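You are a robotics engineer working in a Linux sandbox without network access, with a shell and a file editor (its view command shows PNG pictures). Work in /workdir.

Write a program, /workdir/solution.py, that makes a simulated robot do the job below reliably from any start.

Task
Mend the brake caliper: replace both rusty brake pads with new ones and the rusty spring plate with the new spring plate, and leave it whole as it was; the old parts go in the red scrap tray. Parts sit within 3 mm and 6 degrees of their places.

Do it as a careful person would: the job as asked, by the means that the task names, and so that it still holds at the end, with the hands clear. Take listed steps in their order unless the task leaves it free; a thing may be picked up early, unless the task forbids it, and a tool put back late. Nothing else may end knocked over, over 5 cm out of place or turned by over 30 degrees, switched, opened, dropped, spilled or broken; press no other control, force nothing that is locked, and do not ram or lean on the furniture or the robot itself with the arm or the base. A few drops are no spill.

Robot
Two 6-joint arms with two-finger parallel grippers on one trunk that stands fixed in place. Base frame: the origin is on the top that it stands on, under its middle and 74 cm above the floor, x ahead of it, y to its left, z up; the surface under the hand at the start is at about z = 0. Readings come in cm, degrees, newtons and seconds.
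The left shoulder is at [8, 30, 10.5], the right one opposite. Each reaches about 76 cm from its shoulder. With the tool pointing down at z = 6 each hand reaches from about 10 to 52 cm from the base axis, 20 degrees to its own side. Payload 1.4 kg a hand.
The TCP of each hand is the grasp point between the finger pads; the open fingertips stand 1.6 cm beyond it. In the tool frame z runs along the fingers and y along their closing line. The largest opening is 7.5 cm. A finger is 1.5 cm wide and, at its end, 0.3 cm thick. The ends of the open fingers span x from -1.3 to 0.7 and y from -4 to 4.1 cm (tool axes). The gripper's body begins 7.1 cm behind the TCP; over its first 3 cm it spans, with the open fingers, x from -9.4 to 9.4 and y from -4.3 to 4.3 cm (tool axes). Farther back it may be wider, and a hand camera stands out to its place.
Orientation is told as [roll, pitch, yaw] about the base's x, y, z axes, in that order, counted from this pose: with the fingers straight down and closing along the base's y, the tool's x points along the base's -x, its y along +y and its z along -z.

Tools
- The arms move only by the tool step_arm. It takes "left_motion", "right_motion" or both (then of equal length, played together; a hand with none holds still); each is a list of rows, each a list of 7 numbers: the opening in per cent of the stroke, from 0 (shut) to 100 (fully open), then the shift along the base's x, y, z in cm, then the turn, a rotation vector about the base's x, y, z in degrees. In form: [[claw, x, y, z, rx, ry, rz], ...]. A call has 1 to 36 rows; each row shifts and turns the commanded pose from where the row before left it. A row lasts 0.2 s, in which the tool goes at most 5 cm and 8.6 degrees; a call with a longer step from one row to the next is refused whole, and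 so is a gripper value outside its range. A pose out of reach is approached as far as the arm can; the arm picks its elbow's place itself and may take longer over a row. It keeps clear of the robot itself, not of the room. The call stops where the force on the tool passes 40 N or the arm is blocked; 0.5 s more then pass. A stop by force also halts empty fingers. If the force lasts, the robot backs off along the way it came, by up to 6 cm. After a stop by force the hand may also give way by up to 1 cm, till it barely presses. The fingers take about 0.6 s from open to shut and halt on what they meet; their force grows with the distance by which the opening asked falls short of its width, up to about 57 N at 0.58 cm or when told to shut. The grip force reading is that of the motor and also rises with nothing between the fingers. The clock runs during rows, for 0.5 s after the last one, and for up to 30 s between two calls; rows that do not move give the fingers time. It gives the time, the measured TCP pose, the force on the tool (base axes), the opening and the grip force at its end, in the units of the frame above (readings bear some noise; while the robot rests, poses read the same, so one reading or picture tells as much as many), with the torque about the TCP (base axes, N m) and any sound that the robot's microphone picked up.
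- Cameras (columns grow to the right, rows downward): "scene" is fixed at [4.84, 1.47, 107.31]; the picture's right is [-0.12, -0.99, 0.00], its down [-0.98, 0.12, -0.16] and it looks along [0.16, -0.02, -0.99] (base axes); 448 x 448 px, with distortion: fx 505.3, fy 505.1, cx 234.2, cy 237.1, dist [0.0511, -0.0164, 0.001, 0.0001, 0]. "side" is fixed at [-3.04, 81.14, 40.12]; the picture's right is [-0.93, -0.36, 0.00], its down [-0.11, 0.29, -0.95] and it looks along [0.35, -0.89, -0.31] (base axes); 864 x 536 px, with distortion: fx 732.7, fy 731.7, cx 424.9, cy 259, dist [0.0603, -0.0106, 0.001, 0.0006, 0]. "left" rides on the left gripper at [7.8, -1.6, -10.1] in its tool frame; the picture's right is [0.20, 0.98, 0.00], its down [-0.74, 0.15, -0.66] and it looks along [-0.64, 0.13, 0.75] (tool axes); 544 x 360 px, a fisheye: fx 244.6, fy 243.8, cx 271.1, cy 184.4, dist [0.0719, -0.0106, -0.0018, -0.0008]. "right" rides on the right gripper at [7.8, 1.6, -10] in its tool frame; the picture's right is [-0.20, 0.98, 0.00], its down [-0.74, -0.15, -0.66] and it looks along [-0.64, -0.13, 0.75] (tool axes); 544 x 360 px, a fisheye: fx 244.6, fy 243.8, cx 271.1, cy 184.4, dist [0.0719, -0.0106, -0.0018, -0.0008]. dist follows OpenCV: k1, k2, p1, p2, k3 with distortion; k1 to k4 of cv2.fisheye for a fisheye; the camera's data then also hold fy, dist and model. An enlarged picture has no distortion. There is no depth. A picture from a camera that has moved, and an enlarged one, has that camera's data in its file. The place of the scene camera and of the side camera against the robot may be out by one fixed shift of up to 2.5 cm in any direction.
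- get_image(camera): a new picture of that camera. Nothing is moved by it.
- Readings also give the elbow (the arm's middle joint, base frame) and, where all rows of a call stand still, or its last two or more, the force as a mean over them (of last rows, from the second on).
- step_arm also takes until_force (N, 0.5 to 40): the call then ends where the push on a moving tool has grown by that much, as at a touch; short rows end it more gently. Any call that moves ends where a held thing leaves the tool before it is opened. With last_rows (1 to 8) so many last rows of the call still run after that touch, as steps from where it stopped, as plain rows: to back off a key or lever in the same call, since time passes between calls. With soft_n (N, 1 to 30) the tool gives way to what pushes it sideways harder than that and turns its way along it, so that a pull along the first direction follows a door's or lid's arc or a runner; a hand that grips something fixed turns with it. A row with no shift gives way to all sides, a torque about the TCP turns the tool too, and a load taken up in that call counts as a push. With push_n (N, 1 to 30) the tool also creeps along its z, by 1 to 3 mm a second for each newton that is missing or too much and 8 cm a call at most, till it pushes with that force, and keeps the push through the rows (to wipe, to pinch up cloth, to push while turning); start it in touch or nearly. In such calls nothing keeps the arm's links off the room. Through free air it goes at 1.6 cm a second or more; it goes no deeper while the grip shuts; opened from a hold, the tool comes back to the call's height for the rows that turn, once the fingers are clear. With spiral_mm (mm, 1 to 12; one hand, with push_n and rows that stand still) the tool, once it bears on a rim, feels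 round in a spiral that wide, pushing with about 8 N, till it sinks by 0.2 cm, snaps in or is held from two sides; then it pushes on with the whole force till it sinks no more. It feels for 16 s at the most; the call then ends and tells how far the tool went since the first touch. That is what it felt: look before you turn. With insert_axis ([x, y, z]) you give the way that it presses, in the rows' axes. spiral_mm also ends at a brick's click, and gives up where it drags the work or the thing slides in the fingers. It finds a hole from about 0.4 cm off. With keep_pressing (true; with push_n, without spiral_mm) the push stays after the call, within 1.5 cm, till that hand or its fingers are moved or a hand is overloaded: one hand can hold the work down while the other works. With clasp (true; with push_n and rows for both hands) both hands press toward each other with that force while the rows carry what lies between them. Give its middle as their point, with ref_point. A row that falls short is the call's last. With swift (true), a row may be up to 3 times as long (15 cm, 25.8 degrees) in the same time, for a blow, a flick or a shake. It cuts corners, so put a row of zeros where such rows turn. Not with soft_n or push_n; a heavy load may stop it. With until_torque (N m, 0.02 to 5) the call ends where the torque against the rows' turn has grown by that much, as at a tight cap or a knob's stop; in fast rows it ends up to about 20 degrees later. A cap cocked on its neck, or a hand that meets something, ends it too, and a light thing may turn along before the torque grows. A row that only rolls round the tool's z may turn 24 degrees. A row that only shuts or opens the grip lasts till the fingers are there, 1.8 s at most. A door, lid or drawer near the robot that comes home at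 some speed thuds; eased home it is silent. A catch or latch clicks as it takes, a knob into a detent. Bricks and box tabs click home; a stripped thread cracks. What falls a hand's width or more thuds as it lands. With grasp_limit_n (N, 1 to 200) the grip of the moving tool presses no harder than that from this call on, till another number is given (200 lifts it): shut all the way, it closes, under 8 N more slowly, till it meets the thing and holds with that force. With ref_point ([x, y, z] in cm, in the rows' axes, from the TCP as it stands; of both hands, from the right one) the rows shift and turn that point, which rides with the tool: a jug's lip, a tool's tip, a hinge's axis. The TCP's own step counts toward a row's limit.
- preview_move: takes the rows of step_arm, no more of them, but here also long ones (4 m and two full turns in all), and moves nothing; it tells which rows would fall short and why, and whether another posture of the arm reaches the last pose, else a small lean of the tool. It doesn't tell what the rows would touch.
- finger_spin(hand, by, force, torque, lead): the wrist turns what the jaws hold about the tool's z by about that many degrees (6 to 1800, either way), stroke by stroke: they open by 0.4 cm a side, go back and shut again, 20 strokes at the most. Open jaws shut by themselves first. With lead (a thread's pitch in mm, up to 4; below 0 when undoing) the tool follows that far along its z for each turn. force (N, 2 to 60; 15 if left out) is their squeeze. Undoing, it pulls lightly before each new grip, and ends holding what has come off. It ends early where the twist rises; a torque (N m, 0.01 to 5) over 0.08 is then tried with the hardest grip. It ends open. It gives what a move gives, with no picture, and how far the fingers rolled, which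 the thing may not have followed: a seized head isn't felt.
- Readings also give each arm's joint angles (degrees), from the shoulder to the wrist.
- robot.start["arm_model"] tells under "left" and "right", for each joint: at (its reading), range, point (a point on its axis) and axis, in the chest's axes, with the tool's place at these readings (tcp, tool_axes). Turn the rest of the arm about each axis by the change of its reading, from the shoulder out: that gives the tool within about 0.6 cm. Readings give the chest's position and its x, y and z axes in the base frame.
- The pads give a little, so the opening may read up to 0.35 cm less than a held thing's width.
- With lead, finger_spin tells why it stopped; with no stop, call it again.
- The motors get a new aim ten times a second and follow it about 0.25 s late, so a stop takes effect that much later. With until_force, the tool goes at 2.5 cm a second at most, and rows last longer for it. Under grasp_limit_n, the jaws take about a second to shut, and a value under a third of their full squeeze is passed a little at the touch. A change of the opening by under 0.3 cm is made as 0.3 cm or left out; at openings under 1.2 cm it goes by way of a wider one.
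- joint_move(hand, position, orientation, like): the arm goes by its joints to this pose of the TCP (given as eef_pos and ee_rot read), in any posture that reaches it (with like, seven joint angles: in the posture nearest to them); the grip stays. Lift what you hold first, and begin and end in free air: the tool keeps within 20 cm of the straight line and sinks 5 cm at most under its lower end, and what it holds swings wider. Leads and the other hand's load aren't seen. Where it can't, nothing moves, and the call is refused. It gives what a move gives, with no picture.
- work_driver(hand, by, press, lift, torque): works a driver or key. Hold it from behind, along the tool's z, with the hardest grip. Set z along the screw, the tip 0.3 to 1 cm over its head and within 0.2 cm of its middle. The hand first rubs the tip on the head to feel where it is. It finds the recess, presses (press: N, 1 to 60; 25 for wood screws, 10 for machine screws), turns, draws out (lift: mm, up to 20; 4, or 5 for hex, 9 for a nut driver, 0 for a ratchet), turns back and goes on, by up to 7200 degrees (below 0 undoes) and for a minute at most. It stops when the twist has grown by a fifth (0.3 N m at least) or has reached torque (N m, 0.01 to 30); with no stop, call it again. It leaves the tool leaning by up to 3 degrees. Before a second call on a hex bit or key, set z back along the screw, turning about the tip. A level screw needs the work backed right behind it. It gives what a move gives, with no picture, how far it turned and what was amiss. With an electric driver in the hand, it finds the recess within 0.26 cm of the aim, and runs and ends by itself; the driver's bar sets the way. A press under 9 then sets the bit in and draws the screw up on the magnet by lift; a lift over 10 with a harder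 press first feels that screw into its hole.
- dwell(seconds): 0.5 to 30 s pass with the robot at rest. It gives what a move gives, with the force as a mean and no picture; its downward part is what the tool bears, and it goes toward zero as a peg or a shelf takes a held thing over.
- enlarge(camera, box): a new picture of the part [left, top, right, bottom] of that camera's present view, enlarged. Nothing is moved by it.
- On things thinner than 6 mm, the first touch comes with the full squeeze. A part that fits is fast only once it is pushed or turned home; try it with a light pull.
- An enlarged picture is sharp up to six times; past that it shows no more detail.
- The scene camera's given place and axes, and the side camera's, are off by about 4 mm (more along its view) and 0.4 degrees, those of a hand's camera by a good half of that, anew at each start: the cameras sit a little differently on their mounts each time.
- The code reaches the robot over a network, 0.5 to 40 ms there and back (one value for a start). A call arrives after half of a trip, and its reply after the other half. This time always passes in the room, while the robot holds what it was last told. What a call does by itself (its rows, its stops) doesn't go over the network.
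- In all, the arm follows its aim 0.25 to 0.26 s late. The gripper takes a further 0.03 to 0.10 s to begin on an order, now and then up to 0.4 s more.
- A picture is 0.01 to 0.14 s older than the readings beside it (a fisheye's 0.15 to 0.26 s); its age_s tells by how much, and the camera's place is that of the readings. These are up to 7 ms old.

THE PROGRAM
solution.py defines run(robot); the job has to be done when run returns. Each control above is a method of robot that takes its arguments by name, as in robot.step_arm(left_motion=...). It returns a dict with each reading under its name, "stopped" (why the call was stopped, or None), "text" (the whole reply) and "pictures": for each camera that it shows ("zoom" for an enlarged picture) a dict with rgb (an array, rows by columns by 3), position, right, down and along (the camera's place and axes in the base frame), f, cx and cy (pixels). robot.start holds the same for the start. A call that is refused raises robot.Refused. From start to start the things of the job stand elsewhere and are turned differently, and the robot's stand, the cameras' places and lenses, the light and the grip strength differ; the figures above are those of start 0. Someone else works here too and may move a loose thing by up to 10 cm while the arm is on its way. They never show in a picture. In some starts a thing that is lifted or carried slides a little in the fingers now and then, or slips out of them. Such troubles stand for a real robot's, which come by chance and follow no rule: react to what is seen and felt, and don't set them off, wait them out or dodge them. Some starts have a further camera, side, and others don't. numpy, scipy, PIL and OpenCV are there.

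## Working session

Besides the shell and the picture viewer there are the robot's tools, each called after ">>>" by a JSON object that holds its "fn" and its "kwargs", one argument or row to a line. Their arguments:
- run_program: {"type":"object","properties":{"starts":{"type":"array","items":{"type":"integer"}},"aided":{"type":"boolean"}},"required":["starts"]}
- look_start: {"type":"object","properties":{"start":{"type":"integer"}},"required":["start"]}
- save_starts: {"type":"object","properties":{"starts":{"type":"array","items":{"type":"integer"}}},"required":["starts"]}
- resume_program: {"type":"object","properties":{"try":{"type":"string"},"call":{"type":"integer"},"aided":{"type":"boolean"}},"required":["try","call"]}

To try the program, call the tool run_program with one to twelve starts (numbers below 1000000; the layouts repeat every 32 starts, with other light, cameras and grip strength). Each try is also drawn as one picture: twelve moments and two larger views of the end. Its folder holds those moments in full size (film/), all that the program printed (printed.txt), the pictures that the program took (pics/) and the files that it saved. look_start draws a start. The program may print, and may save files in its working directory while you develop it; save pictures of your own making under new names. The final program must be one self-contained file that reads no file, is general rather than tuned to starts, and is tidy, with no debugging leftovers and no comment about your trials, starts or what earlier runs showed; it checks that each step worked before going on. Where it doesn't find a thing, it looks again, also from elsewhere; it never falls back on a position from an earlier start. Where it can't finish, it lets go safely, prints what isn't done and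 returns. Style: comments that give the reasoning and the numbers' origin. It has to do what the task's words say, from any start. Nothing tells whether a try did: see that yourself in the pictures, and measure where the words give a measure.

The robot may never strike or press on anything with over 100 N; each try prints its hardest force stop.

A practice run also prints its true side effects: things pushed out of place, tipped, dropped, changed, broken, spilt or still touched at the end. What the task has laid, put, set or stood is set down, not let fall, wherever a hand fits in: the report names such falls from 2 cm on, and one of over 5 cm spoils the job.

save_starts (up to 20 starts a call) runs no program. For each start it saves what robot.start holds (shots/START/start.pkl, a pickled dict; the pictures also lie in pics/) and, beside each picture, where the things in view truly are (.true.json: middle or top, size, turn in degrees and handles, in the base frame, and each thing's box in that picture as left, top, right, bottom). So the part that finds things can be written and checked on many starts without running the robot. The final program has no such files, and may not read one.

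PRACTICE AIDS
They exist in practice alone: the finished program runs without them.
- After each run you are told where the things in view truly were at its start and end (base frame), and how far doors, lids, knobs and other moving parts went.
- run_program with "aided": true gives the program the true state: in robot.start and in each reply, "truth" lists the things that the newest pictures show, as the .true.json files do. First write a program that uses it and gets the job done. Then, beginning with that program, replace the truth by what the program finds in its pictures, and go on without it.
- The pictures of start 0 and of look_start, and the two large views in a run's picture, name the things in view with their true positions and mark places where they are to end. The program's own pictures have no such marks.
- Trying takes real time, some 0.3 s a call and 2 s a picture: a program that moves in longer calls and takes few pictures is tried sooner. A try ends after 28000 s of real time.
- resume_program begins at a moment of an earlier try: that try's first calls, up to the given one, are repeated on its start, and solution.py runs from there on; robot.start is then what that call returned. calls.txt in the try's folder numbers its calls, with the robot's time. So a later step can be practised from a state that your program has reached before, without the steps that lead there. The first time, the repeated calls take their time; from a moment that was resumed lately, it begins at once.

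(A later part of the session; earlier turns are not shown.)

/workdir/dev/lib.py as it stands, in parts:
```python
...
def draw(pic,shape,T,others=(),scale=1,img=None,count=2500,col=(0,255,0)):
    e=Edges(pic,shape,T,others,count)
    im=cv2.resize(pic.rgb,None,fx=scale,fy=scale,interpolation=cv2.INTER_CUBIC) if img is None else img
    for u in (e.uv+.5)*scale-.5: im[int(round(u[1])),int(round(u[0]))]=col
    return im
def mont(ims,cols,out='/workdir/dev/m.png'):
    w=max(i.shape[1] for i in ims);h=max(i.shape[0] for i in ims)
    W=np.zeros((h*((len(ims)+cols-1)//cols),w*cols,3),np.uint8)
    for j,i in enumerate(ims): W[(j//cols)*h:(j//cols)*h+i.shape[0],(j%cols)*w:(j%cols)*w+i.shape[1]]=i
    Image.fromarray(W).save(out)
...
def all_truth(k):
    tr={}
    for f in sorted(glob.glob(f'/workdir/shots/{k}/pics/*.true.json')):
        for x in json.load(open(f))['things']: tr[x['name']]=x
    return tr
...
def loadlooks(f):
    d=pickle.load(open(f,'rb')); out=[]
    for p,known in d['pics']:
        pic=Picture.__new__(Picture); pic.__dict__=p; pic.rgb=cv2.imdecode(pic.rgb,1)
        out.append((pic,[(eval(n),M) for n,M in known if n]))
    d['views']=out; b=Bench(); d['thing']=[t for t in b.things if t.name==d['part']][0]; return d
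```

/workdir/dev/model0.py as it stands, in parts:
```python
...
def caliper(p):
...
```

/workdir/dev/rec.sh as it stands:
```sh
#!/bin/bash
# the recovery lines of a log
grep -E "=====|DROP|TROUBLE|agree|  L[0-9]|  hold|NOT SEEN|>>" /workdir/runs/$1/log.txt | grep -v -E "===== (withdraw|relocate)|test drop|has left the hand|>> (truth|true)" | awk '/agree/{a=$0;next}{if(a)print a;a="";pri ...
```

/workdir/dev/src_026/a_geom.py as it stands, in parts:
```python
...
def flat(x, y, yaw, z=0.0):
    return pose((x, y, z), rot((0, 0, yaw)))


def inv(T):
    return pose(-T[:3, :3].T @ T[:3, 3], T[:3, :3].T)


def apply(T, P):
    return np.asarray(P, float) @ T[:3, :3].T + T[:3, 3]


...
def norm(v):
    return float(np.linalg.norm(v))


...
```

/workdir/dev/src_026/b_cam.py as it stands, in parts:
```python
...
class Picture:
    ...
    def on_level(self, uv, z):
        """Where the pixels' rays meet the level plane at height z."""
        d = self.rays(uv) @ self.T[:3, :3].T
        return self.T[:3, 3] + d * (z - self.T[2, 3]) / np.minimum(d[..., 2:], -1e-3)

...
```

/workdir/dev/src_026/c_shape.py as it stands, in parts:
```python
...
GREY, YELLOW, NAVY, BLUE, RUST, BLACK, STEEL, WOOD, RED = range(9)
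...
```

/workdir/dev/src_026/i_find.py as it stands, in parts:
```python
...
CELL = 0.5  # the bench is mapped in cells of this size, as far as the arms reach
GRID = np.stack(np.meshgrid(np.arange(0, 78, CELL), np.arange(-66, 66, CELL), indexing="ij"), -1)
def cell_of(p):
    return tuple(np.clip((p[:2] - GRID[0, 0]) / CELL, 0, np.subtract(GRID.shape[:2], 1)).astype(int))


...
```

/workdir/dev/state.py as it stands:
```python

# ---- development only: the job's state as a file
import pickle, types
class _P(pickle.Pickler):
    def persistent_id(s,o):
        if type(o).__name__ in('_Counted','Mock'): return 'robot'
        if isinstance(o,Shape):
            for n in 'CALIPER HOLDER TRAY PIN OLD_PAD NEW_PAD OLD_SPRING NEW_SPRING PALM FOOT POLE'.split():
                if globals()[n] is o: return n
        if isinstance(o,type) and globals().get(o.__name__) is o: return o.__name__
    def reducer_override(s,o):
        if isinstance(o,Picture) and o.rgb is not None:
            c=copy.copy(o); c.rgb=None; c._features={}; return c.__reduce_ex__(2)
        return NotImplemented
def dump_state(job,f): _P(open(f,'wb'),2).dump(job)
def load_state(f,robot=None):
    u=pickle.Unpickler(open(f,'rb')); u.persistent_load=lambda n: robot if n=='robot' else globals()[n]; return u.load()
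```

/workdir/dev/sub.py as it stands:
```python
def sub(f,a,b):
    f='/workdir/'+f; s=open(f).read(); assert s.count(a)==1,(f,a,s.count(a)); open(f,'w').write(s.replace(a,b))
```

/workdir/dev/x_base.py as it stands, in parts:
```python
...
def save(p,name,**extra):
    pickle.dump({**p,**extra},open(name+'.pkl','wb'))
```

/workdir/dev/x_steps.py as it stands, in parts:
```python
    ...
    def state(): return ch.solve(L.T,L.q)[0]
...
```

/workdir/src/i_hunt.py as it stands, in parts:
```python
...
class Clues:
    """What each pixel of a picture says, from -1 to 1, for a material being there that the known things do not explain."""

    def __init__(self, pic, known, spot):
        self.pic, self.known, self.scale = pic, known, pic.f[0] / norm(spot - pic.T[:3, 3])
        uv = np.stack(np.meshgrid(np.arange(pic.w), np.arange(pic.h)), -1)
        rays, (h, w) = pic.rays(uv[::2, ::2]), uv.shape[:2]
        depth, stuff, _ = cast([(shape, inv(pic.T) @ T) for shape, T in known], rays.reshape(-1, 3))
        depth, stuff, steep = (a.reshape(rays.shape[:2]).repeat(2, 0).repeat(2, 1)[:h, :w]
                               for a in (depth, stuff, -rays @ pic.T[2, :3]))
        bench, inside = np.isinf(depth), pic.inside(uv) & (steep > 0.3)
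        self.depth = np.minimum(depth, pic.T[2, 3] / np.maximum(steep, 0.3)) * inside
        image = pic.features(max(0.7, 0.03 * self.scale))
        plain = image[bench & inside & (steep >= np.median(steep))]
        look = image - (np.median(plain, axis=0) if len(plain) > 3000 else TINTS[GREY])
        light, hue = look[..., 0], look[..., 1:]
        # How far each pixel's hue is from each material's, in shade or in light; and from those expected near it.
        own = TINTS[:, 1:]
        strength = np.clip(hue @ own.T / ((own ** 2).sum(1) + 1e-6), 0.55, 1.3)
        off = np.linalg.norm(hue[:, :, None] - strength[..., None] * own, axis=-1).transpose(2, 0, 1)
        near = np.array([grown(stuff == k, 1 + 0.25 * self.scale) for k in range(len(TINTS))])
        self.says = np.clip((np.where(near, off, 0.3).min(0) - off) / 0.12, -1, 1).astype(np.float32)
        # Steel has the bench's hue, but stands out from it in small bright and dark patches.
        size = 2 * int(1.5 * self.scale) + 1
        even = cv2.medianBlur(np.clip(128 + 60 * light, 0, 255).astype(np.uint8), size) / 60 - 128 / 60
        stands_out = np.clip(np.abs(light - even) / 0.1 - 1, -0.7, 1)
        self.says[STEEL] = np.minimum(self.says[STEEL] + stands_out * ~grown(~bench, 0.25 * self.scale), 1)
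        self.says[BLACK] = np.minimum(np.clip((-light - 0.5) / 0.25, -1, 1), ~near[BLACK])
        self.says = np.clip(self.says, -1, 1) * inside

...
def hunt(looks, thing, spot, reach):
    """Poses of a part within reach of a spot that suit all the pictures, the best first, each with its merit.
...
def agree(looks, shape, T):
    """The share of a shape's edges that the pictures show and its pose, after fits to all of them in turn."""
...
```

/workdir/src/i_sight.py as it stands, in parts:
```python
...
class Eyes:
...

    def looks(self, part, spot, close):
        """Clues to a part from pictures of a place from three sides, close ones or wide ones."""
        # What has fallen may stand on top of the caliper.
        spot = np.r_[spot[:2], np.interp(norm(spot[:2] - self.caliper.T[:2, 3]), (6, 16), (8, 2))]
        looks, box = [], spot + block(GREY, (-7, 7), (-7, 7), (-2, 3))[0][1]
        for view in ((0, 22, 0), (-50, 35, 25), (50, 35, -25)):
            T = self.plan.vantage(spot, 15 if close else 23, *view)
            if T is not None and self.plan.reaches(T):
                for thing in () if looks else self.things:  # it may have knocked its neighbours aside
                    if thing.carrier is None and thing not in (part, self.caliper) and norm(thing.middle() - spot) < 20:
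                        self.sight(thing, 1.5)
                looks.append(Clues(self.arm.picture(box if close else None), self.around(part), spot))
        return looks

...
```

```bash
cd /workdir && for k in 5 28 30; do echo "--- $k"; dev/rec.sh 027_start$k 150 | grep -v -E "===== (pick|lay_down|seek|calib)|  hold wanted" | head -90; done
```

```text
--- 5
===== remove_pin pin #63 140s
   >> heard: pop
  DROP pin #93
  L030_PIN close [37.16  8.56 16.41] 3 truth [([37.8, -5.1, 1.0], -164.0, 94), ([35.3, 6.1, 8.4], -90.0, 90)]
     agree 6 0.19 [25.93  8.53  5.7 ] up [0.65 0.6  0.46]
  L032_PIN wide [37.16  8.56 16.41] 3 truth [([37.8, -5.1, 1.0], -164.0, 94), ([35.3, 6.1, 8.4], -90.0, 90)]
  L033_PIN close [50.1  -9.5   3.76] 2 truth [([37.8, -5.1, 1.0], -164.0, 94), ([35.3, 6.1, 8.4], -90.0, 90)]
     agree 6 0.36 [ 38.54 -11.47   3.64] up [-0.1   0.99  0.14]
===== remove_pin pin #123 213s
  hold makeshift 0.48 tip [-4.   0.  -0.2] dir [ 0.  0. -1.] world dir [ 0.12 -0.42 -0.9 ] x [-0.99 -0.06 -0.1 ] 3s
TROUBLE the fingers missed the pin @remove_pin,g,pick,close_on #135
  L036_PIN close [ 38.28 -12.68   3.66] 3 truth [([37.8, -5.1, 1.0], -164.0, 94), ([35.3, 6.1, 8.4], -90.0, 90)]
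     agree 3 0.61 [36.92 -5.61  1.2 ] up [-0.06  0.66 -0.75]
===== remove_pin pin #147 247s
  hold makeshift 0.48 tip [-1.45  0.   -0.19] dir [ 0.26  0.   -0.97] world dir [ 0.04 -0.19 -0.98] x [-0.19  0.96 -0.2 ] 1s
===== remove_pin pin #176 284s
   >> heard: pop
  DROP pin #199
   >> heard: thud
  L047_PIN close [38.91 35.77  4.09] 3 truth [([36.6, 41.8, 0.5], -69.0, 88), ([37.8, 35.9, 0.5], -77.0, 87)]
     agree 4 0.61 [37.4  35.5   0.63] up [ 0.04 -0.89 -0.44]
===== remove_pin pin #214 334s
===== scrap rusty spring plate #214 334s
  DROP rusty spring plate #236
--- 28
===== remove_pin pin #62 131s
   >> heard: pop
  DROP pin #81
  L026_PIN close [27.41 -4.49  8.65] 3 truth [([29.5, -1.3, 1.3], 132.0, 97), ([35.3, 6.1, 8.4], -90.0, 90)]
     agree 3 0.57 [29.15 -1.36  1.37] up [-0.14  0.29 -0.95]
===== remove_pin pin #94 167s
  hold makeshift 1.26 tip [ 1.1  0.  -0.5] dir [ 0.  0. -1.] world dir [ 0.1   0.1  -0.99] x [0.69 0.71 0.14] 1s
===== remove_pin pin #120 196s
   >> heard: pop
  DROP pin #144
  L034_PIN close [43.43 30.78 12.65] 3 truth [([15.5, 3.1, 0.5], -161.0, 88), ([32.2, 22.8, 0.5], -11.0, 87)]
     agree 5 0.20 [37.03 26.73 20.76] up [-0.67  0.15  0.73]
  L035_PIN wide [43.43 30.78 12.65] 3 truth [([15.5, 3.1, 0.5], -161.0, 88), ([32.2, 22.8, 0.5], -11.0, 87)]
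  L036_PIN close [60.24 51.28  5.6 ] 3 truth [([15.5, 3.1, 0.5], -161.0, 88), ([32.2, 22.8, 0.5], -11.0, 87)]
     agree 1 0.15 [64.64 48.15  1.45] up [-0.13 -0.03  0.99]
  L037_PIN close [44.91  7.59  1.22] 3 truth [([15.5, 3.1, 0.5], -161.0, 88), ([32.2, 22.8, 0.5], -11.0, 87)]
     agree 2 0.24 [44.67 -3.08  0.18] up [ 0.04 -0.2   0.98]
  L039_PIN close [69.47 35.83  1.52] 3 truth [([15.5, 3.1, 0.5], -161.0, 88), ([32.2, 22.8, 0.5], -11.0, 87)]
     agree 5 0.18 [66.89 45.29  1.92] up [ 0.35  0.4  -0.85]
  L040_PIN close [ 5.  48.5] 1 truth [([15.5, 3.1, 0.5], -161.0, 88), ([32.2, 22.8, 0.5], -11.0, 87)]
  L042_PIN close [65.91 48.22  1.7 ] 3 truth [([15.5, 3.1, 0.5], -161.0, 88), ([32.2, 22.8, 0.5], -11.0, 87)]
     agree 7 0.13 [64.41 47.97  2.07] up [-0.12  0.77 -0.62]
  L044_PIN close [31.5 21. ] 3 truth [([15.5, 3.1, 0.5], -161.0, 88), ([32.2, 22.8, 0.5], -11.0, 87)]
     agree 1 0.47 [31.73 22.9   0.68] up [ 0.01 -0.07  1.  ]
===== remove_pin pin #220 355s
  hold makeshift 1.26 tip [ 1.23  0.   -0.48] dir [ 0.26  0.   -0.97] world dir [-0.   -0.27 -0.96] x [ 0.    0.96 -0.27] 1s
===== scrap rusty spring plate #244 385s
  DROP rusty spring plate #262
   >> heard: thud
  L054_OLD_SPRING close [ 28.98 -16.64   6.6 ] 3 truth [([30.2, -22.1, 2.1], -64.0, 0)]
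     agree 1 0.63 [ 29.84 -22.23   2.06] up [-0.01 -0.    1.  ]
===== scrap rusty spring plate #276 424s
===== scrap rusty pad #276 424s
  DROP rusty pad #296
   >> heard: thud
  L058_OLD_PAD close [ 40.28 -31.01  16.62] 3 truth [([40.4, -31.3, 2.6], -88.0, 69), ([31.5, 8.8, 7.2], 90.0, 0)]
     agree 7 0.42 [ 40.07 -31.46   2.02] up [ 0.97 -0.03  0.26]
===== scrap rusty pad #310 464s
===== scrap rusty pad #310 464s
  DROP rusty pad #330
  L062_OLD_PAD close [ 41.73 -21.28  12.3 ] 3 truth [([40.4, -31.3, 2.6], -88.0, 69), ([43.1, -19.7, 6.2], 1.0, 20)]
     agree 5 0.27 [ 43.49 -19.34   6.38] up [ 0.1  -0.35  0.93]
  L064_OLD_PAD wide [ 41.73 -21.28  12.3 ] 3 truth [([40.4, -31.3, 2.6], -88.0, 69), ([43.1, -19.7, 6.2], 1.0, 20)]
  L067_OLD_PAD close [ 40.03 -31.16   1.97] 3 truth [([40.4, -31.3, 2.6], -88.0, 69), ([43.1, -19.7, 6.2], 1.0, 20)]
     agree 4 0.12 [ 45.41 -20.74   4.15] up [-0.34  0.4  -0.85]
TROUBLE something is in the way @looks,reaches,travel,sail #370
  L069_OLD_PAD close [ 41.73 -21.28  12.3 ] 3 truth [([40.4, -31.3, 2.6], -88.0, 69), ([43.2, -19.7, 6.2], 2.0, 20)]
     agree 7 0.12 [ 46.13 -21.3    4.47] up [ 0.49 -0.1   0.87]
  L071_OLD_PAD wide [ 41.73 -21.28  12.3 ] 3 truth [([40.4, -31.3, 2.6], -88.0, 69), ([43.2, -19.7, 6.2], 2.0, 20)]
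  L073_OLD_PAD close [ 46.98 -22.45   3.31] 3 truth [([40.4, -31.3, 2.6], -88.0, 69), ([43.2, -19.7, 6.2], 2.0, 20)]
     agree 6 0.12 [ 44.29 -21.24   5.67] up [ 0.03 -1.    0.  ]
  L076_OLD_PAD close [ 40.06 -31.93   1.26] 3 truth [([40.4, -31.3, 2.6], -88.0, 69), ([43.2, -19.7, 6.2], 2.0, 20)]
     agree 8 0.16 [ 46.42 -21.68   5.63] up [ 0.38 -0.22  0.9 ]
  L077_OLD_PAD close [75. 35.] 3 truth [([40.4, -31.3, 2.6], -88.0, 69), ([43.2, -19.7, 6.2], 2.0, 20)]
     agree 3 0.25 [77.56 42.69  1.49] up [ 0.98 -0.04  0.19]
TROUBLE something is in the way @looks,reaches,travel,sail #428
  L080_OLD_PAD close [ 41.73 -21.28  12.3 ] 3 truth [([40.4, -31.3, 2.6], -88.0, 69), ([43.2, -19.7, 6.2], 2.0, 20)]
     agree 4 0.12 [ 46.23 -25.11   2.83] up [ 0.9  -0.36 -0.26]
  L082_OLD_PAD wide [ 41.73 -21.28  12.3 ] 3 truth [([40.4, -31.3, 2.6], -88.0, 69), ([43.2, -19.7, 6.2], 2.0, 20)]
  L085_OLD_PAD close [ 40.16 -31.06   2.35] 3 truth [([40.4, -31.3, 2.6], -88.0, 69), ([43.2, -19.7, 6.2], 2.0, 20)]
     agree 1 0.16 [ 44.76 -20.34   5.48] up [-0.04 -0.17  0.98]
  L086_OLD_PAD close [75. 35.] 3 truth [([40.4, -31.3, 2.6], -88.0, 69), ([43.2, -19.7, 6.2], 2.0, 20)]
     agree 4 0.29 [77.55 31.03  1.82] up [0.96 0.01 0.27]
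  L088_OLD_PAD close [73.36  3.82  4.77] 3 truth [([40.4, -31.3, 2.6], -88.0, 69), ([43.2, -19.7, 6.2], 2.0, 20)]
     agree 3 0.19 [74.22 -0.88  5.25] up [0.19 0.19 0.96]
  L089_OLD_PAD close [74. 14.] 3 truth [([40.4, -31.3, 2.6], -88.0, 69), ([43.2, -19.7, 6.2], 2.0, 20)]
     agree 1 0.31 [75.84 20.89  4.38] up [0.42 0.   0.91]
  L093_OLD_PAD close [74.93 -1.75  2.27] 3 truth [([40.4, -31.3, 2.6], -88.0, 69), ([43.2, -19.7, 6.2], 2.0, 20)]
     agree 7 0.26 [75.11  3.85  4.2 ] up [-0.19  0.03  0.98]
TROUBLE the rusty pad was not found @persist,g,relocate,find #524
  L100_OLD_PAD close [ 41.73 -21.28  12.3 ] 3 truth [([40.4, -31.3, 2.6], -88.0, 69), ([43.2, -19.7, 6.2], 2.0, 20)]
     agree 5 0.13 [ 45.29 -24.14   4.35] up [ 0.74 -0.64 -0.2 ]
  L102_OLD_PAD wide [ 41.73 -21.28  12.3 ] 3 truth [([40.4, -31.3, 2.6], -88.0, 69), ([43.2, -19.7, 6.2], 2.0, 20)]
  L105_OLD_PAD close [ 40.13 -31.68   2.35] 3 truth [([40.4, -31.3, 2.6], -88.0, 69), ([43.2, -19.7, 6.2], 2.0, 20)]
     agree 2 0.25 [ 45.59 -20.83   5.44] up [-0.06  0.97  0.22]
  L106_OLD_PAD close [75.  35.5] 3 truth [([40.4, -31.3, 2.6], -88.0, 69), ([43.2, -19.7, 6.2], 2.0, 20)]
     agree 3 0.30 [76.55 42.77  3.93] up [ 0.62 -0.07  0.78]
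  L108_OLD_PAD close [68.32  7.79  5.19] 3 truth [([40.4, -31.3, 2.6], -88.0, 69), ([43.2, -19.7, 6.2], 2.0, 20)]
     agree 6 0.26 [76.52  0.12  3.89] up [0.69 0.16 0.71]
  L109_OLD_PAD close [74.  13.5] 3 truth [([40.4, -31.3, 2.6], -88.0, 69), ([43.2, -19.7, 6.2], 2.0, 20)]
     agree 6 0.31 [76.72 20.55  2.7 ] up [ 0.91 -0.    0.42]
  L113_OLD_PAD close [76.17 -2.82  1.47] 3 truth [([40.3, -31.3, 2.6], -88.0, 69), ([43.2, -19.7, 6.2], 1.0, 20)]
     agree 3 0.20 [77.41 -1.23  1.18] up [0.99 0.04 0.16]
  L115_OLD_PAD close [77.03  1.25  1.02] 3 truth [([40.2, -31.2, 2.6], -88.0, 69), ([43.1, -19.7, 6.2], 1.0, 20)]
     agree 2 0.23 [73.97 -1.05  5.12] up [0.28 0.11 0.95]
  L121_OLD_PAD close [26.41 25.92  0.99] 3 truth [([40.2, -31.2, 2.6], -88.0, 69), ([43.1, -19.7, 6.2], 1.0, 20)]
     agree 2 0.13 [22.6  33.04  0.94] up [ 1.   -0.06 -0.08]
TROUBLE the rusty pad was not found @persist,g,relocate,find #639
  L123_OLD_PAD close [ 41.73 -21.28  12.3 ] 3 truth [([40.2, -31.2, 2.6], -88.0, 69), ([43.1, -19.7, 6.2], 1.0, 20)]
     agree 4 0.23 [ 43.85 -19.72   6.14] up [ 0.14 -0.34  0.93]
--- 30
===== remove_pin pin #75 189s
   >> heard: pop
  DROP pin #98
   >> heard: thud
  L041_PIN close [41.98 18.34 16.62] 3 truth [([39.6, 15.1, 1.4], -135.0, 98), ([35.3, 6.1, 8.4], -90.0, 90)]
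     agree 6 0.12 [40.19 21.05  2.71] up [-0.23  0.94  0.23]
  L043_PIN wide [41.98 18.34 16.62] 3 truth [([39.6, 15.1, 1.4], -135.0, 98), ([35.3, 6.1, 8.4], -90.0, 90)]
  L044_PIN close [52.22 -6.71  6.55] 3 truth [([39.6, 15.1, 1.4], -135.0, 98), ([35.3, 6.1, 8.4], -90.0, 90)]
     agree 6 0.30 [50.57  2.25  1.29] up [ 0.05  0.42 -0.91]
  L046_PIN close [44.99 21.62  2.76] 3 truth [([39.6, 15.1, 1.4], -135.0, 98), ([35.3, 6.1, 8.4], -90.0, 90)]
     agree 1 0.55 [49.87 17.96  0.34] up [ 0.03 -0.02  1.  ]
===== remove_pin pin #141 283s
  hold makeshift 1.26 tip [ 1.16  0.   -0.24] dir [ 0.26  0.   -0.97] world dir [-0.04  0.28 -0.96] x [ 0.12 -0.95 -0.28] 0s
TROUBLE the pin is not where it was @g,remove_pin,g,pick #144
  L049_PIN close [49.87 17.96  0.34] 3 truth [([39.6, 15.1, 1.4], -135.0, 98), ([35.3, 6.1, 8.4], -90.0, 90)]
     agree 4 0.58 [39.72 15.58  1.39] up [-0.14 -0.73 -0.67]
===== remove_pin pin #154 304s
===== remove_pin pin #182 330s
   >> heard: pop
  DROP pin #202
  L055_PIN close [35.62 -4.    8.57] 3 truth [([39.5, 41.5, 0.5], -62.0, 87), ([43.9, -1.2, 0.5], -21.0, 88)]
     agree 2 0.53 [44.46 -0.86  0.34] up [0.07 0.02 1.  ]
===== remove_pin pin #215 369s
  hold makeshift 1.26 tip [ 1.1  0.  -0.5] dir [ 0.  0. -1.] world dir [-0.02 -0.06 -1.  ] x [-0.38 -0.92  0.07] 0s
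===== scrap rusty spring plate #244 408s
===== scrap rusty pad #274 446s
  DROP rusty pad #293
  L069_OLD_PAD close [ 41.82 -30.54   9.2 ] 3 truth [([40.4, -34.5, 3.6], -90.0, 52), ([31.5, 8.8, 7.2], 90.0, 0)]
     agree 3 0.59 [ 41.03 -34.24   3.73] up [-0.77  0.    0.63]
===== scrap rusty pad #307 488s
TROUBLE there is no room to reach the rusty pad @pick,handhold,handhold,first #307
  L071_OLD_PAD close [ 41.03 -34.24   3.73] 3 truth [([40.4, -34.5, 3.6], -90.0, 52), ([31.5, 8.8, 7.2], 90.0, 0)]
     agree 1 0.56 [ 40.93 -34.23   3.73] up [-0.77  0.    0.63]
===== scrap rusty pad #317 505s
TROUBLE there is no room to reach the rusty pad @pick,handhold,handhold,first #317
  L073_OLD_PAD close [ 40.93 -34.23   3.73] 3 truth [([40.4, -34.5, 3.6], -90.0, 52), ([31.5, 8.8, 7.2], 90.0, 0)]
     agree 1 0.56 [ 41.03 -34.17   3.74] up [-0.77  0.    0.63]
===== scrap rusty pad #327 523s
TROUBLE there is no room to reach the rusty pad @pick,handhold,handhold,first #327
  L075_OLD_PAD close [ 41.03 -34.17   3.74] 3 truth [([40.4, -34.5, 3.6], -90.0, 52), ([31.5, 8.8, 7.2], 90.0, 0)]
     agree 3 0.57 [ 40.99 -34.2    3.76] up [-0.77  0.    0.63]
===== scrap rusty pad #337 541s
TROUBLE there is no room to reach the rusty pad @pick,handhold,handhold,first #337
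  L077_OLD_PAD close [ 40.99 -34.2    3.76] 3 truth [([40.4, -34.5, 3.6], -90.0, 52), ([31.5, 8.8, 7.2], 90.0, 0)]
     agree 1 0.57 [ 41.05 -34.23   3.95] up [-0.77  0.    0.64]
===== scrap rusty pad #347 559s
TROUBLE there is no room to reach the rusty pad @pick,handhold,handhold,first #347
  L079_OLD_PAD close [ 41.05 -34.23   3.95] 3 truth [([40.4, -34.5, 3.6], -90.0, 52), ([31.5, 8.8, 7.2], 90.0, 0)]
     agree 0 0.58 [ 40.94 -34.26   3.8 ] up [-0.77  0.    0.63]
===== scrap rusty pad #357 577s
TROUBLE there is no room to reach the rusty pad @pick,handhold,handhold,first #357
  L081_OLD_PAD close [ 40.94 -34.26   3.8 ] 3 truth [([40.4, -34.5, 3.6], -90.0, 52), ([31.5, 8.8, 7.2], 90.0, 0)]
     agree 1 0.57 [ 40.92 -34.27   3.74] up [-0.77  0.    0.63]
===== scrap rusty pad #367 595s
TROUBLE there is no room to reach the rusty pad @pick,handhold,handhold,first #367
===== stand_back #367 596s
```

```bash
cd /workdir && python3 - <<'E'
import glob,numpy as np
from PIL import Image
fs=['027_start30/L041_PIN','027_start30/L046_PIN','027_start28/L062_OLD_PAD','027_start5/L032_PIN']
ims=[Image.open(f'runs/{f}.jpg') for f in fs]
ims=[i.resize((1200,int(i.height*1200/i.width))) for i in ims]
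W=Image.new('RGB',(1200,sum(i.height for i in ims)));y=0
for i in ims: W.paste(i,(0,y)); y+=i.height
W.save('dev/m.png')
E
```

```text
(no output)
```

View /workdir/dev/m.png

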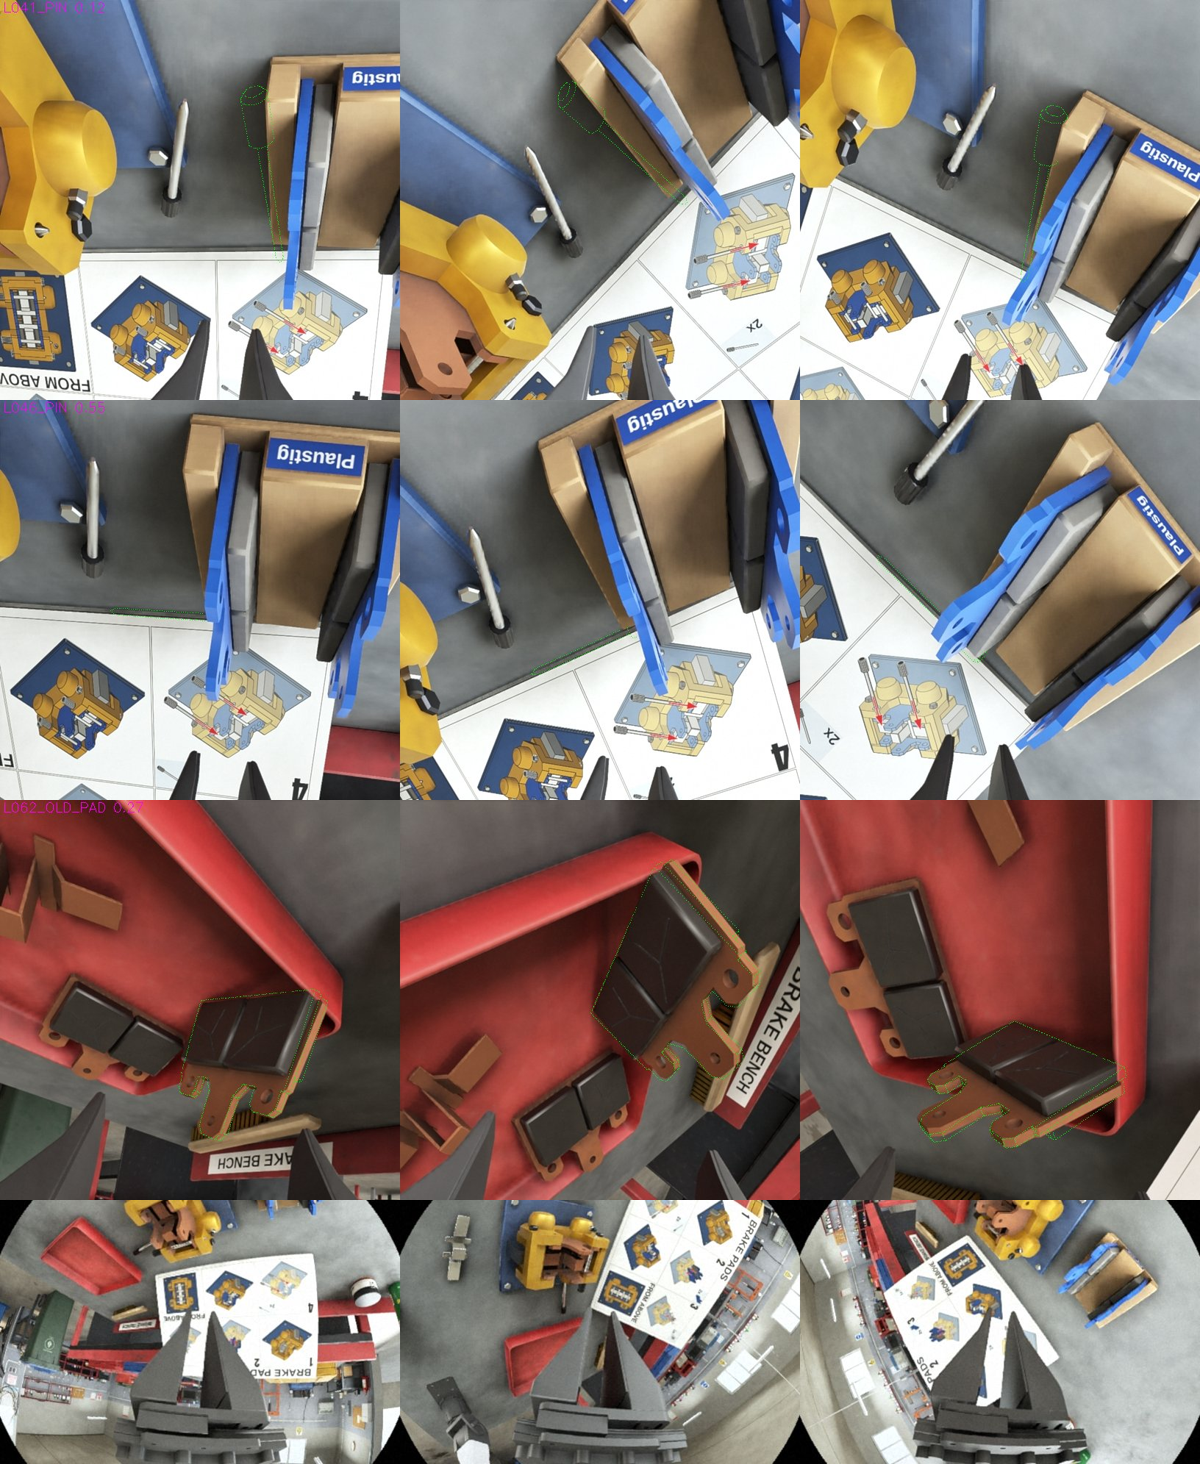

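```bash
cd /workdir && cat > dev/t14.py <<'E'
exec(open('/workdir/dev/lib.py').read()); exec(open('/workdir/dev/state.py').read())
ims=[]
for r in ['027_start5','027_start9','027_start28','027_start30','026_start131','026_start136','026_start142','026_start150']:
    fs=sorted(glob.glob(f'/workdir/runs/{r}/state_*.pkl'))
    if not fs: continue
    j=load_state(fs[0]); k=int(r.split('start')[1])%32
    im=np.zeros((*j.bare.shape,3),np.uint8); foot=np.zeros(j.bare.shape,bool)
    for t in (j.caliper,j.bench.tray,j.bench.holder,j.bench.spring):
        foot|=(np.abs(apply(inv(t.T),np.dstack([GRID,0*GRID[...,0]]))[...,:2])<t.shape.high[:2]+1).all(-1)
    g=ndimage.binary_closing(np.pad(j.bare|foot,30),np.ones((3,3)),iterations=10)[30:-30,30:-30]
    im[g]=(90,90,0); im[j.bare]=160; im[foot]=(0,0,200)
    im=np.ascontiguousarray(im)
    for n,x in all_truth(k).items():
        if 'centre' in x and 'size' in x and any(w in n for w in('leaflet','sheet','brush','tub','can','aerosol','instruc')):
            P=apply(flat(*x['centre'][:2],x.get('yaw',0)),np.array([(-1,-1,0),(1,-1,0),(1,1,0),(-1,1,0)])*np.array(x['size'])/2)
            cv2.polylines(im,[((P[:,:2]-GRID[0,0])/CELL)[:,::-1].astype(np.int32)],True,(255,0,0))
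    ims.append(cv2.resize(im[::-1,::-1],None,fx=2,fy=2,interpolation=0))
print(all_truth(5).keys())
mont(ims,2)
E
python3 dev/t14.py
```

```text
dict_keys(['new blue brake pad', 'new spring plate', 'pad pin', 'rusty brake pad', 'rusty spring plate', 'red scrap tray inside', 'red scrap tray', 'pad holder', 'caliper brush', 'leaflet', 'caliper cleaner aerosol'])
```

View /workdir/dev/m.png

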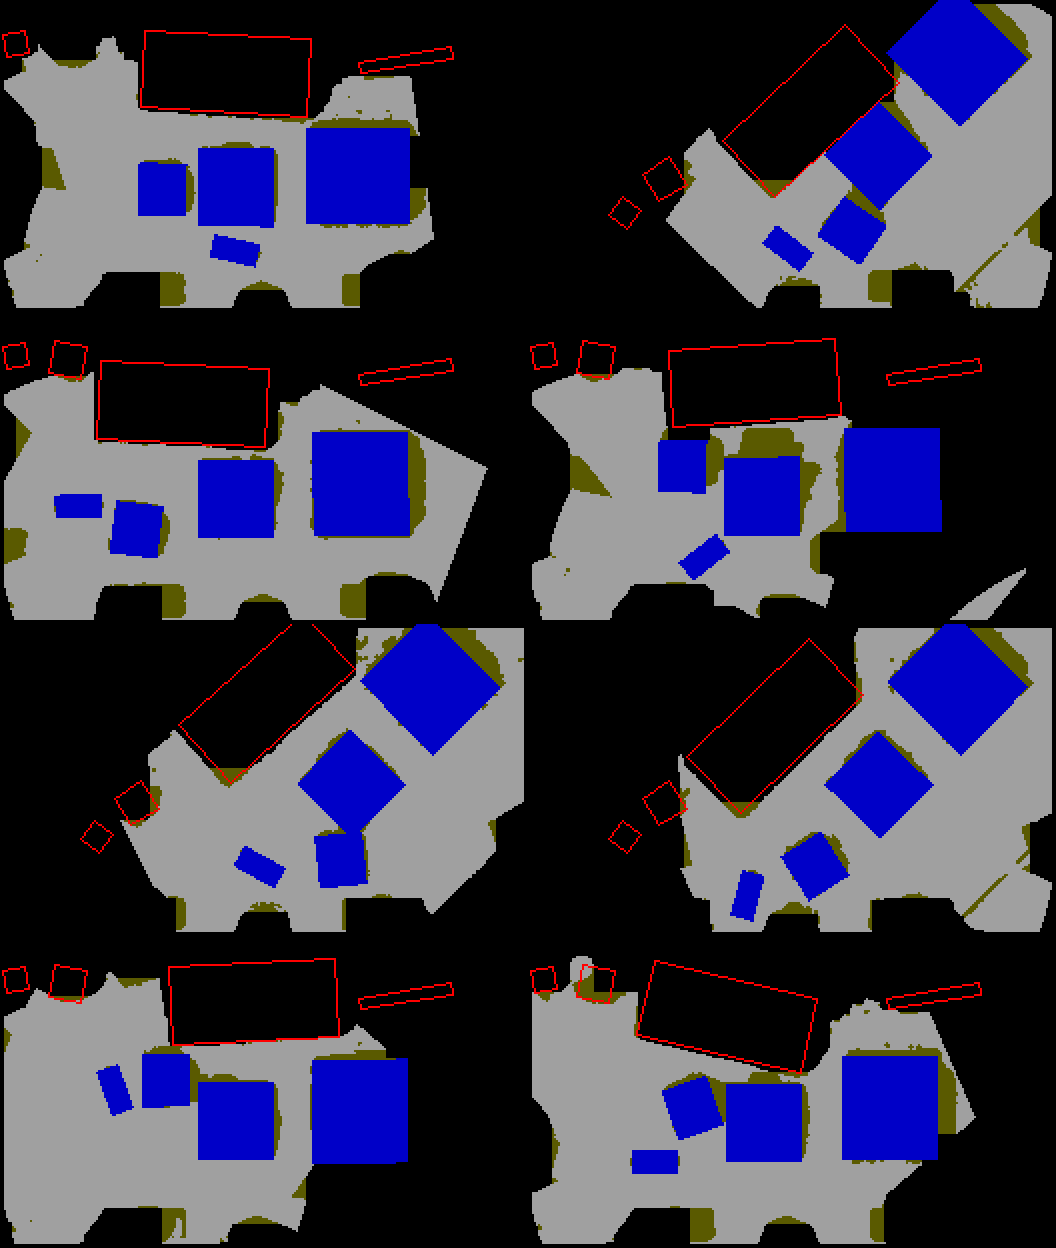

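```bash
cd /workdir && cp -r src dev/src_027 && python3 - <<'E'
exec(open('dev/sub.py').read())
sub('src/i_find.py','''    return tuple(np.clip((p[:2] - GRID[0, 0]) / CELL, 0, np.subtract(GRID.shape[:2], 1)).astype(int))''',
'''    index = np.clip((p[..., :2] - GRID[0, 0]) / CELL, 0, np.subtract(GRID.shape[:2], 1)).astype(int)
    return index[..., 0], index[..., 1]''')
sub('src/i_hunt.py','''    """What each pixel of a picture says, from -1 to 1, for a material being there that the known things do not explain."""

    def __init__(self, pic, known, spot):''','''    """What each pixel says, from -1 to 1, for a material being there that the known things do not explain.

    Only the known things and the cells of 'ground' count as a background; beyond them stands other clutter.
    """

    def __init__(self, pic, known, spot, ground):''')
sub('src/i_hunt.py','''        bench, inside = np.isinf(depth), pic.inside(uv) & (steep > 0.3)
''','''        bench = np.isinf(depth)
        inside = pic.inside(uv) & (steep > 0.3) & (ground[cell_of(pic.on_level(uv, 0))] | ~bench)
''')
sub('src/i_hunt.py','''        plain = image[bench & inside & (steep >= np.median(steep))]
''','''        plain = image[bench & inside]
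''')
sub('src/i_sight.py','''    def looks(self, part, spot, close):''','''    def ground(self):
        """The cells where a part can have come to lie: the bare bench, the things on it and the gaps between."""
        cells, level = self.bare.copy(), np.dstack([GRID, np.zeros(GRID.shape[:2])])
        for thing in (self.caliper, self.bench.tray, self.bench.holder):
            cells |= (np.abs(apply(inv(thing.T), level)[..., :2]) < thing.shape.high[:2]).all(-1)
        spread = ndimage.distance_transform_edt(~cells) < 8 / CELL
        return ndimage.distance_transform_edt(spread) > 8 / CELL

    def looks(self, part, spot, close):''')
E
cat > dev/t15.py <<'E'
exec(open('/workdir/dev/lib.py').read()); exec(open('/workdir/dev/state.py').read())
import re
for f in sys.argv[1:]:
    d=loadlooks(f); th=d['thing']; j=load_state(sorted(glob.glob(os.path.dirname(f)+'/state_*.pkl'))[0]); g=j.ground()
    if not d['truth'] or not d['views']: continue
    spot=np.r_[d['spot'][:2], np.interp(norm(d['spot'][:2] - j.caliper.T[:2, 3]), (6, 16), (8, 2))]
    t=time.time(); looks=[Clues(p,k,spot,g) for p,k in d['views']]
    H=hunt(looks,th,spot,10 if d['close'] else 25)
    err=lambda T:min(norm(apply(T,th.shape.middle)-c) for c,_,_ in d['truth'])
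    print(f[-28:],'close' if d['close'] else 'wide',len(looks),'truth at %.0f'%min(norm(spot[:2]-c[:2]) for c,_,_ in d['truth']),end=' | ')
    if d['close']:
        A=[(agree(looks,th.shape,T),m) for T,m in H]
        for (s,T),m in sorted(A,key=lambda a:-a[0][0])[:4]: print('%.2f m%.3f e%.1f'%(s,m,err(T)),end=' | ')
    else:
        for T,m in H: print('m%.3f e%.1f'%(m,err(T)),end=' | ')
    print('%.0fs'%(time.time()-t),flush=True)
E
R=runs/027_start; (python3 dev/t15.py ${R}30/L041* ${R}30/L043*.pkl ${R}30/L04[469]*.pkl ${R}5/L03[0236]*.pkl ${R}28/L03[457]*.pkl ${R}28/L06[247]*.pkl ${R}28/L07[367]*.pkl ${R}9/L099*.pkl ${R}9/L10[126]*.pkl 2>&1 | grep -v jpg) 
```

```text
Traceback (most recent call last):
  File "/workdir/dev/t15.py", line 4, in <module>
    d=loadlooks(f); th=d['thing']; j=load_state(sorted(glob.glob(os.path.dirname(f)+'/state_*.pkl'))[0]); g=j.ground()
  File "<string>", line 31, in loadlooks
_pickle.UnpicklingError: invalid load key, '\xff'.
```

```bash
cd /workdir && R=runs/027_start; (python3 dev/t15.py ${R}30/L04[13469]*.pkl ${R}5/L03[0236]*.pkl ${R}28/L03[457]*.pkl > /tmp/a.txt 2>&1 & python3 dev/t15.py  ${R}28/L06[247]*.pkl ${R}28/L07[367]*.pkl ${R}9/L099*.pkl ${R}9/L10[126]*.pkl >/tmp/b.txt 2>&1; wait; cat /tmp/a.txt /tmp/b.txt) 
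```

```text
uns/027_start30/L041_PIN.pkl close 3 truth at 4 | 0.15 m0.113 e6.2 | 0.14 m0.112 e6.6 | 0.12 m0.109 e6.7 | 0.12 m0.117 e5.9 | 5s
uns/027_start30/L043_PIN.pkl wide 3 truth at 4 | m0.160 e1.2 | m0.153 e5.7 | m0.153 e0.5 | m0.144 e0.8 | m0.142 e0.9 | m0.141 e1.3 | m0.140 e5.4 | m0.139 e0.8 | 3s
uns/027_start30/L044_PIN.pkl close 3 truth at 21 | 0.22 m0.013 e15.8 | 0.17 m0.011 e18.2 | 0.15 m0.013 e15.5 | 0.15 m0.013 e16.6 | 4s
uns/027_start30/L046_PIN.pkl close 3 truth at 8 | 0.24 m0.067 e14.8 | 0.20 m0.069 e15.3 | 0.16 m0.066 e15.5 | 0.16 m0.073 e3.4 | 4s
uns/027_start30/L049_PIN.pkl close 3 truth at 11 | 0.37 m0.060 e1.1 | 0.35 m0.052 e0.9 | 0.33 m0.060 e0.9 | 0.24 m0.042 e3.3 | 4s
runs/027_start5/L030_PIN.pkl close 3 truth at 3 | 0.39 m0.100 e2.2 | 0.18 m0.097 e4.5 | 0.18 m0.094 e9.8 | 0.14 m0.091 e9.3 | 5s
runs/027_start5/L032_PIN.pkl wide 3 truth at 3 | m0.154 e7.0 | m0.153 e6.9 | m0.147 e6.7 | m0.141 e6.6 | m0.129 e7.8 | m0.119 e1.2 | m0.118 e2.1 | m0.116 e1.4 | 2s
runs/027_start5/L033_PIN.pkl close 2 truth at 13 | 0.35 m0.130 e7.1 | 0.35 m0.127 e6.9 | 0.17 m0.127 e7.4 | 0.10 m0.138 e7.5 | 3s
runs/027_start5/L036_PIN.pkl close 3 truth at 8 | 0.61 m0.207 e1.0 | 0.61 m0.193 e1.0 | 0.60 m0.191 e1.1 | 0.60 m0.203 e1.0 | 4s
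uns/027_start28/L034_PIN.pkl close 3 truth at 14 | 0.21 m0.034 e19.1 | 0.19 m0.020 e18.3 | 0.19 m0.017 e16.7 | 0.18 m0.016 e15.5 | 4s
uns/027_start28/L035_PIN.pkl wide 3 truth at 14 | m0.088 e1.0 | m0.076 e3.1 | m0.074 e3.3 | m0.044 e30.4 | m0.038 e15.7 | m0.038 e31.0 | m0.037 e31.3 | m0.037 e34.2 | 2s
uns/027_start28/L037_PIN.pkl close 3 truth at 20 | 0.22 m0.132 e25.6 | 0.21 m0.150 e26.0 | 0.20 m0.136 e25.7 | 0.20 m0.149 e27.7 | 4s
027_start28/L062_OLD_PAD.pkl close 3 truth at 2 | 0.62 m0.154 e0.8 | 0.12 m0.160 e3.7 | 0.10 m0.160 e5.0 | 0.10 m0.157 e2.4 | 4s
027_start28/L064_OLD_PAD.pkl wide 3 truth at 2 | m0.155 e1.7 | m0.155 e4.2 | m0.155 e4.8 | m0.154 e5.0 | m0.152 e3.1 | m0.150 e1.8 | m0.149 e1.7 | m0.146 e2.6 | 2s
027_start28/L067_OLD_PAD.pkl close 3 truth at 0 | 0.28 m0.077 e1.9 | 0.13 m0.076 e4.3 | 0.12 m0.081 e3.5 | 0.12 m0.074 e5.1 | 4s
027_start28/L073_OLD_PAD.pkl close 3 truth at 5 | 0.13 m0.142 e3.5 | 0.13 m0.156 e3.1 | 0.11 m0.162 e4.5 | 0.10 m0.145 e4.6 | 5s
027_start28/L076_OLD_PAD.pkl close 3 truth at 1 | 0.51 m0.111 e0.5 | 0.26 m0.089 e3.1 | 0.19 m0.097 e0.3 | 0.16 m0.080 e2.5 | 4s
027_start28/L077_OLD_PAD.pkl close 3 truth at 63 | 0.19 m0.005 e63.7 | 0.05 m0.005 e61.2 | 0.05 m0.005 e67.6 | 0.05 m0.005 e63.7 | 4s
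7_start9/L099_NEW_SPRING.pkl close 3 truth at 2 | 0.22 m0.158 e2.1 | 0.19 m0.160 e2.0 | 0.17 m0.169 e3.1 | 0.15 m0.178 e1.7 | 4s
7_start9/L101_NEW_SPRING.pkl wide 3 truth at 2 | m0.159 e3.4 | m0.156 e1.2 | m0.155 e1.2 | m0.152 e2.2 | m0.151 e3.5 | m0.143 e2.7 | m0.142 e2.3 | m0.137 e4.6 | 2s
7_start9/L102_NEW_SPRING.pkl close 3 truth at 31 | 1s
7_start9/L106_NEW_SPRING.pkl close 3 truth at 3 | 0.37 m0.229 e0.4 | 0.21 m0.213 e4.0 | 0.20 m0.196 e2.1 | 0.17 m0.204 e1.2 | 4s
```

```bash
cd /workdir && cat > dev/t16.py <<'E'
exec(open('/workdir/dev/lib.py').read()); exec(open('/workdir/dev/state.py').read())
ims=[]
for f in sys.argv[1:]:
    d=loadlooks(f); th=d['thing']; j=load_state(sorted(glob.glob(os.path.dirname(f)+'/state_*.pkl'))[0]); g=j.ground()
    spot=np.r_[d['spot'][:2], np.interp(norm(d['spot'][:2] - j.caliper.T[:2, 3]), (6, 16), (8, 2))]
    p,k=d['views'][0]; l=Clues(p,k,spot,g)
    im=p.rgb.copy()
    for s,M in k: im=draw(p,s,inv(p.T)@M,img=im,count=500)
    ims.append(im)
    for m in sorted(set(th.shape.material))[::-1][:2] if len(set(th.shape.material))>1 else [STEEL,BLACK]:
        ims.append(np.repeat((l.says[m]*127+128).astype(np.uint8)[...,None],3,2))
mont([cv2.resize(i,None,fx=.7,fy=.7,interpolation=cv2.INTER_AREA) for i in ims],3)
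E
R=runs/027_start; python3 dev/t16.py ${R}30/L041*.pkl ${R}5/L030*.pkl ${R}9/L099*.pkl ${R}28/L073*.pkl
```

```text
(no output)
```

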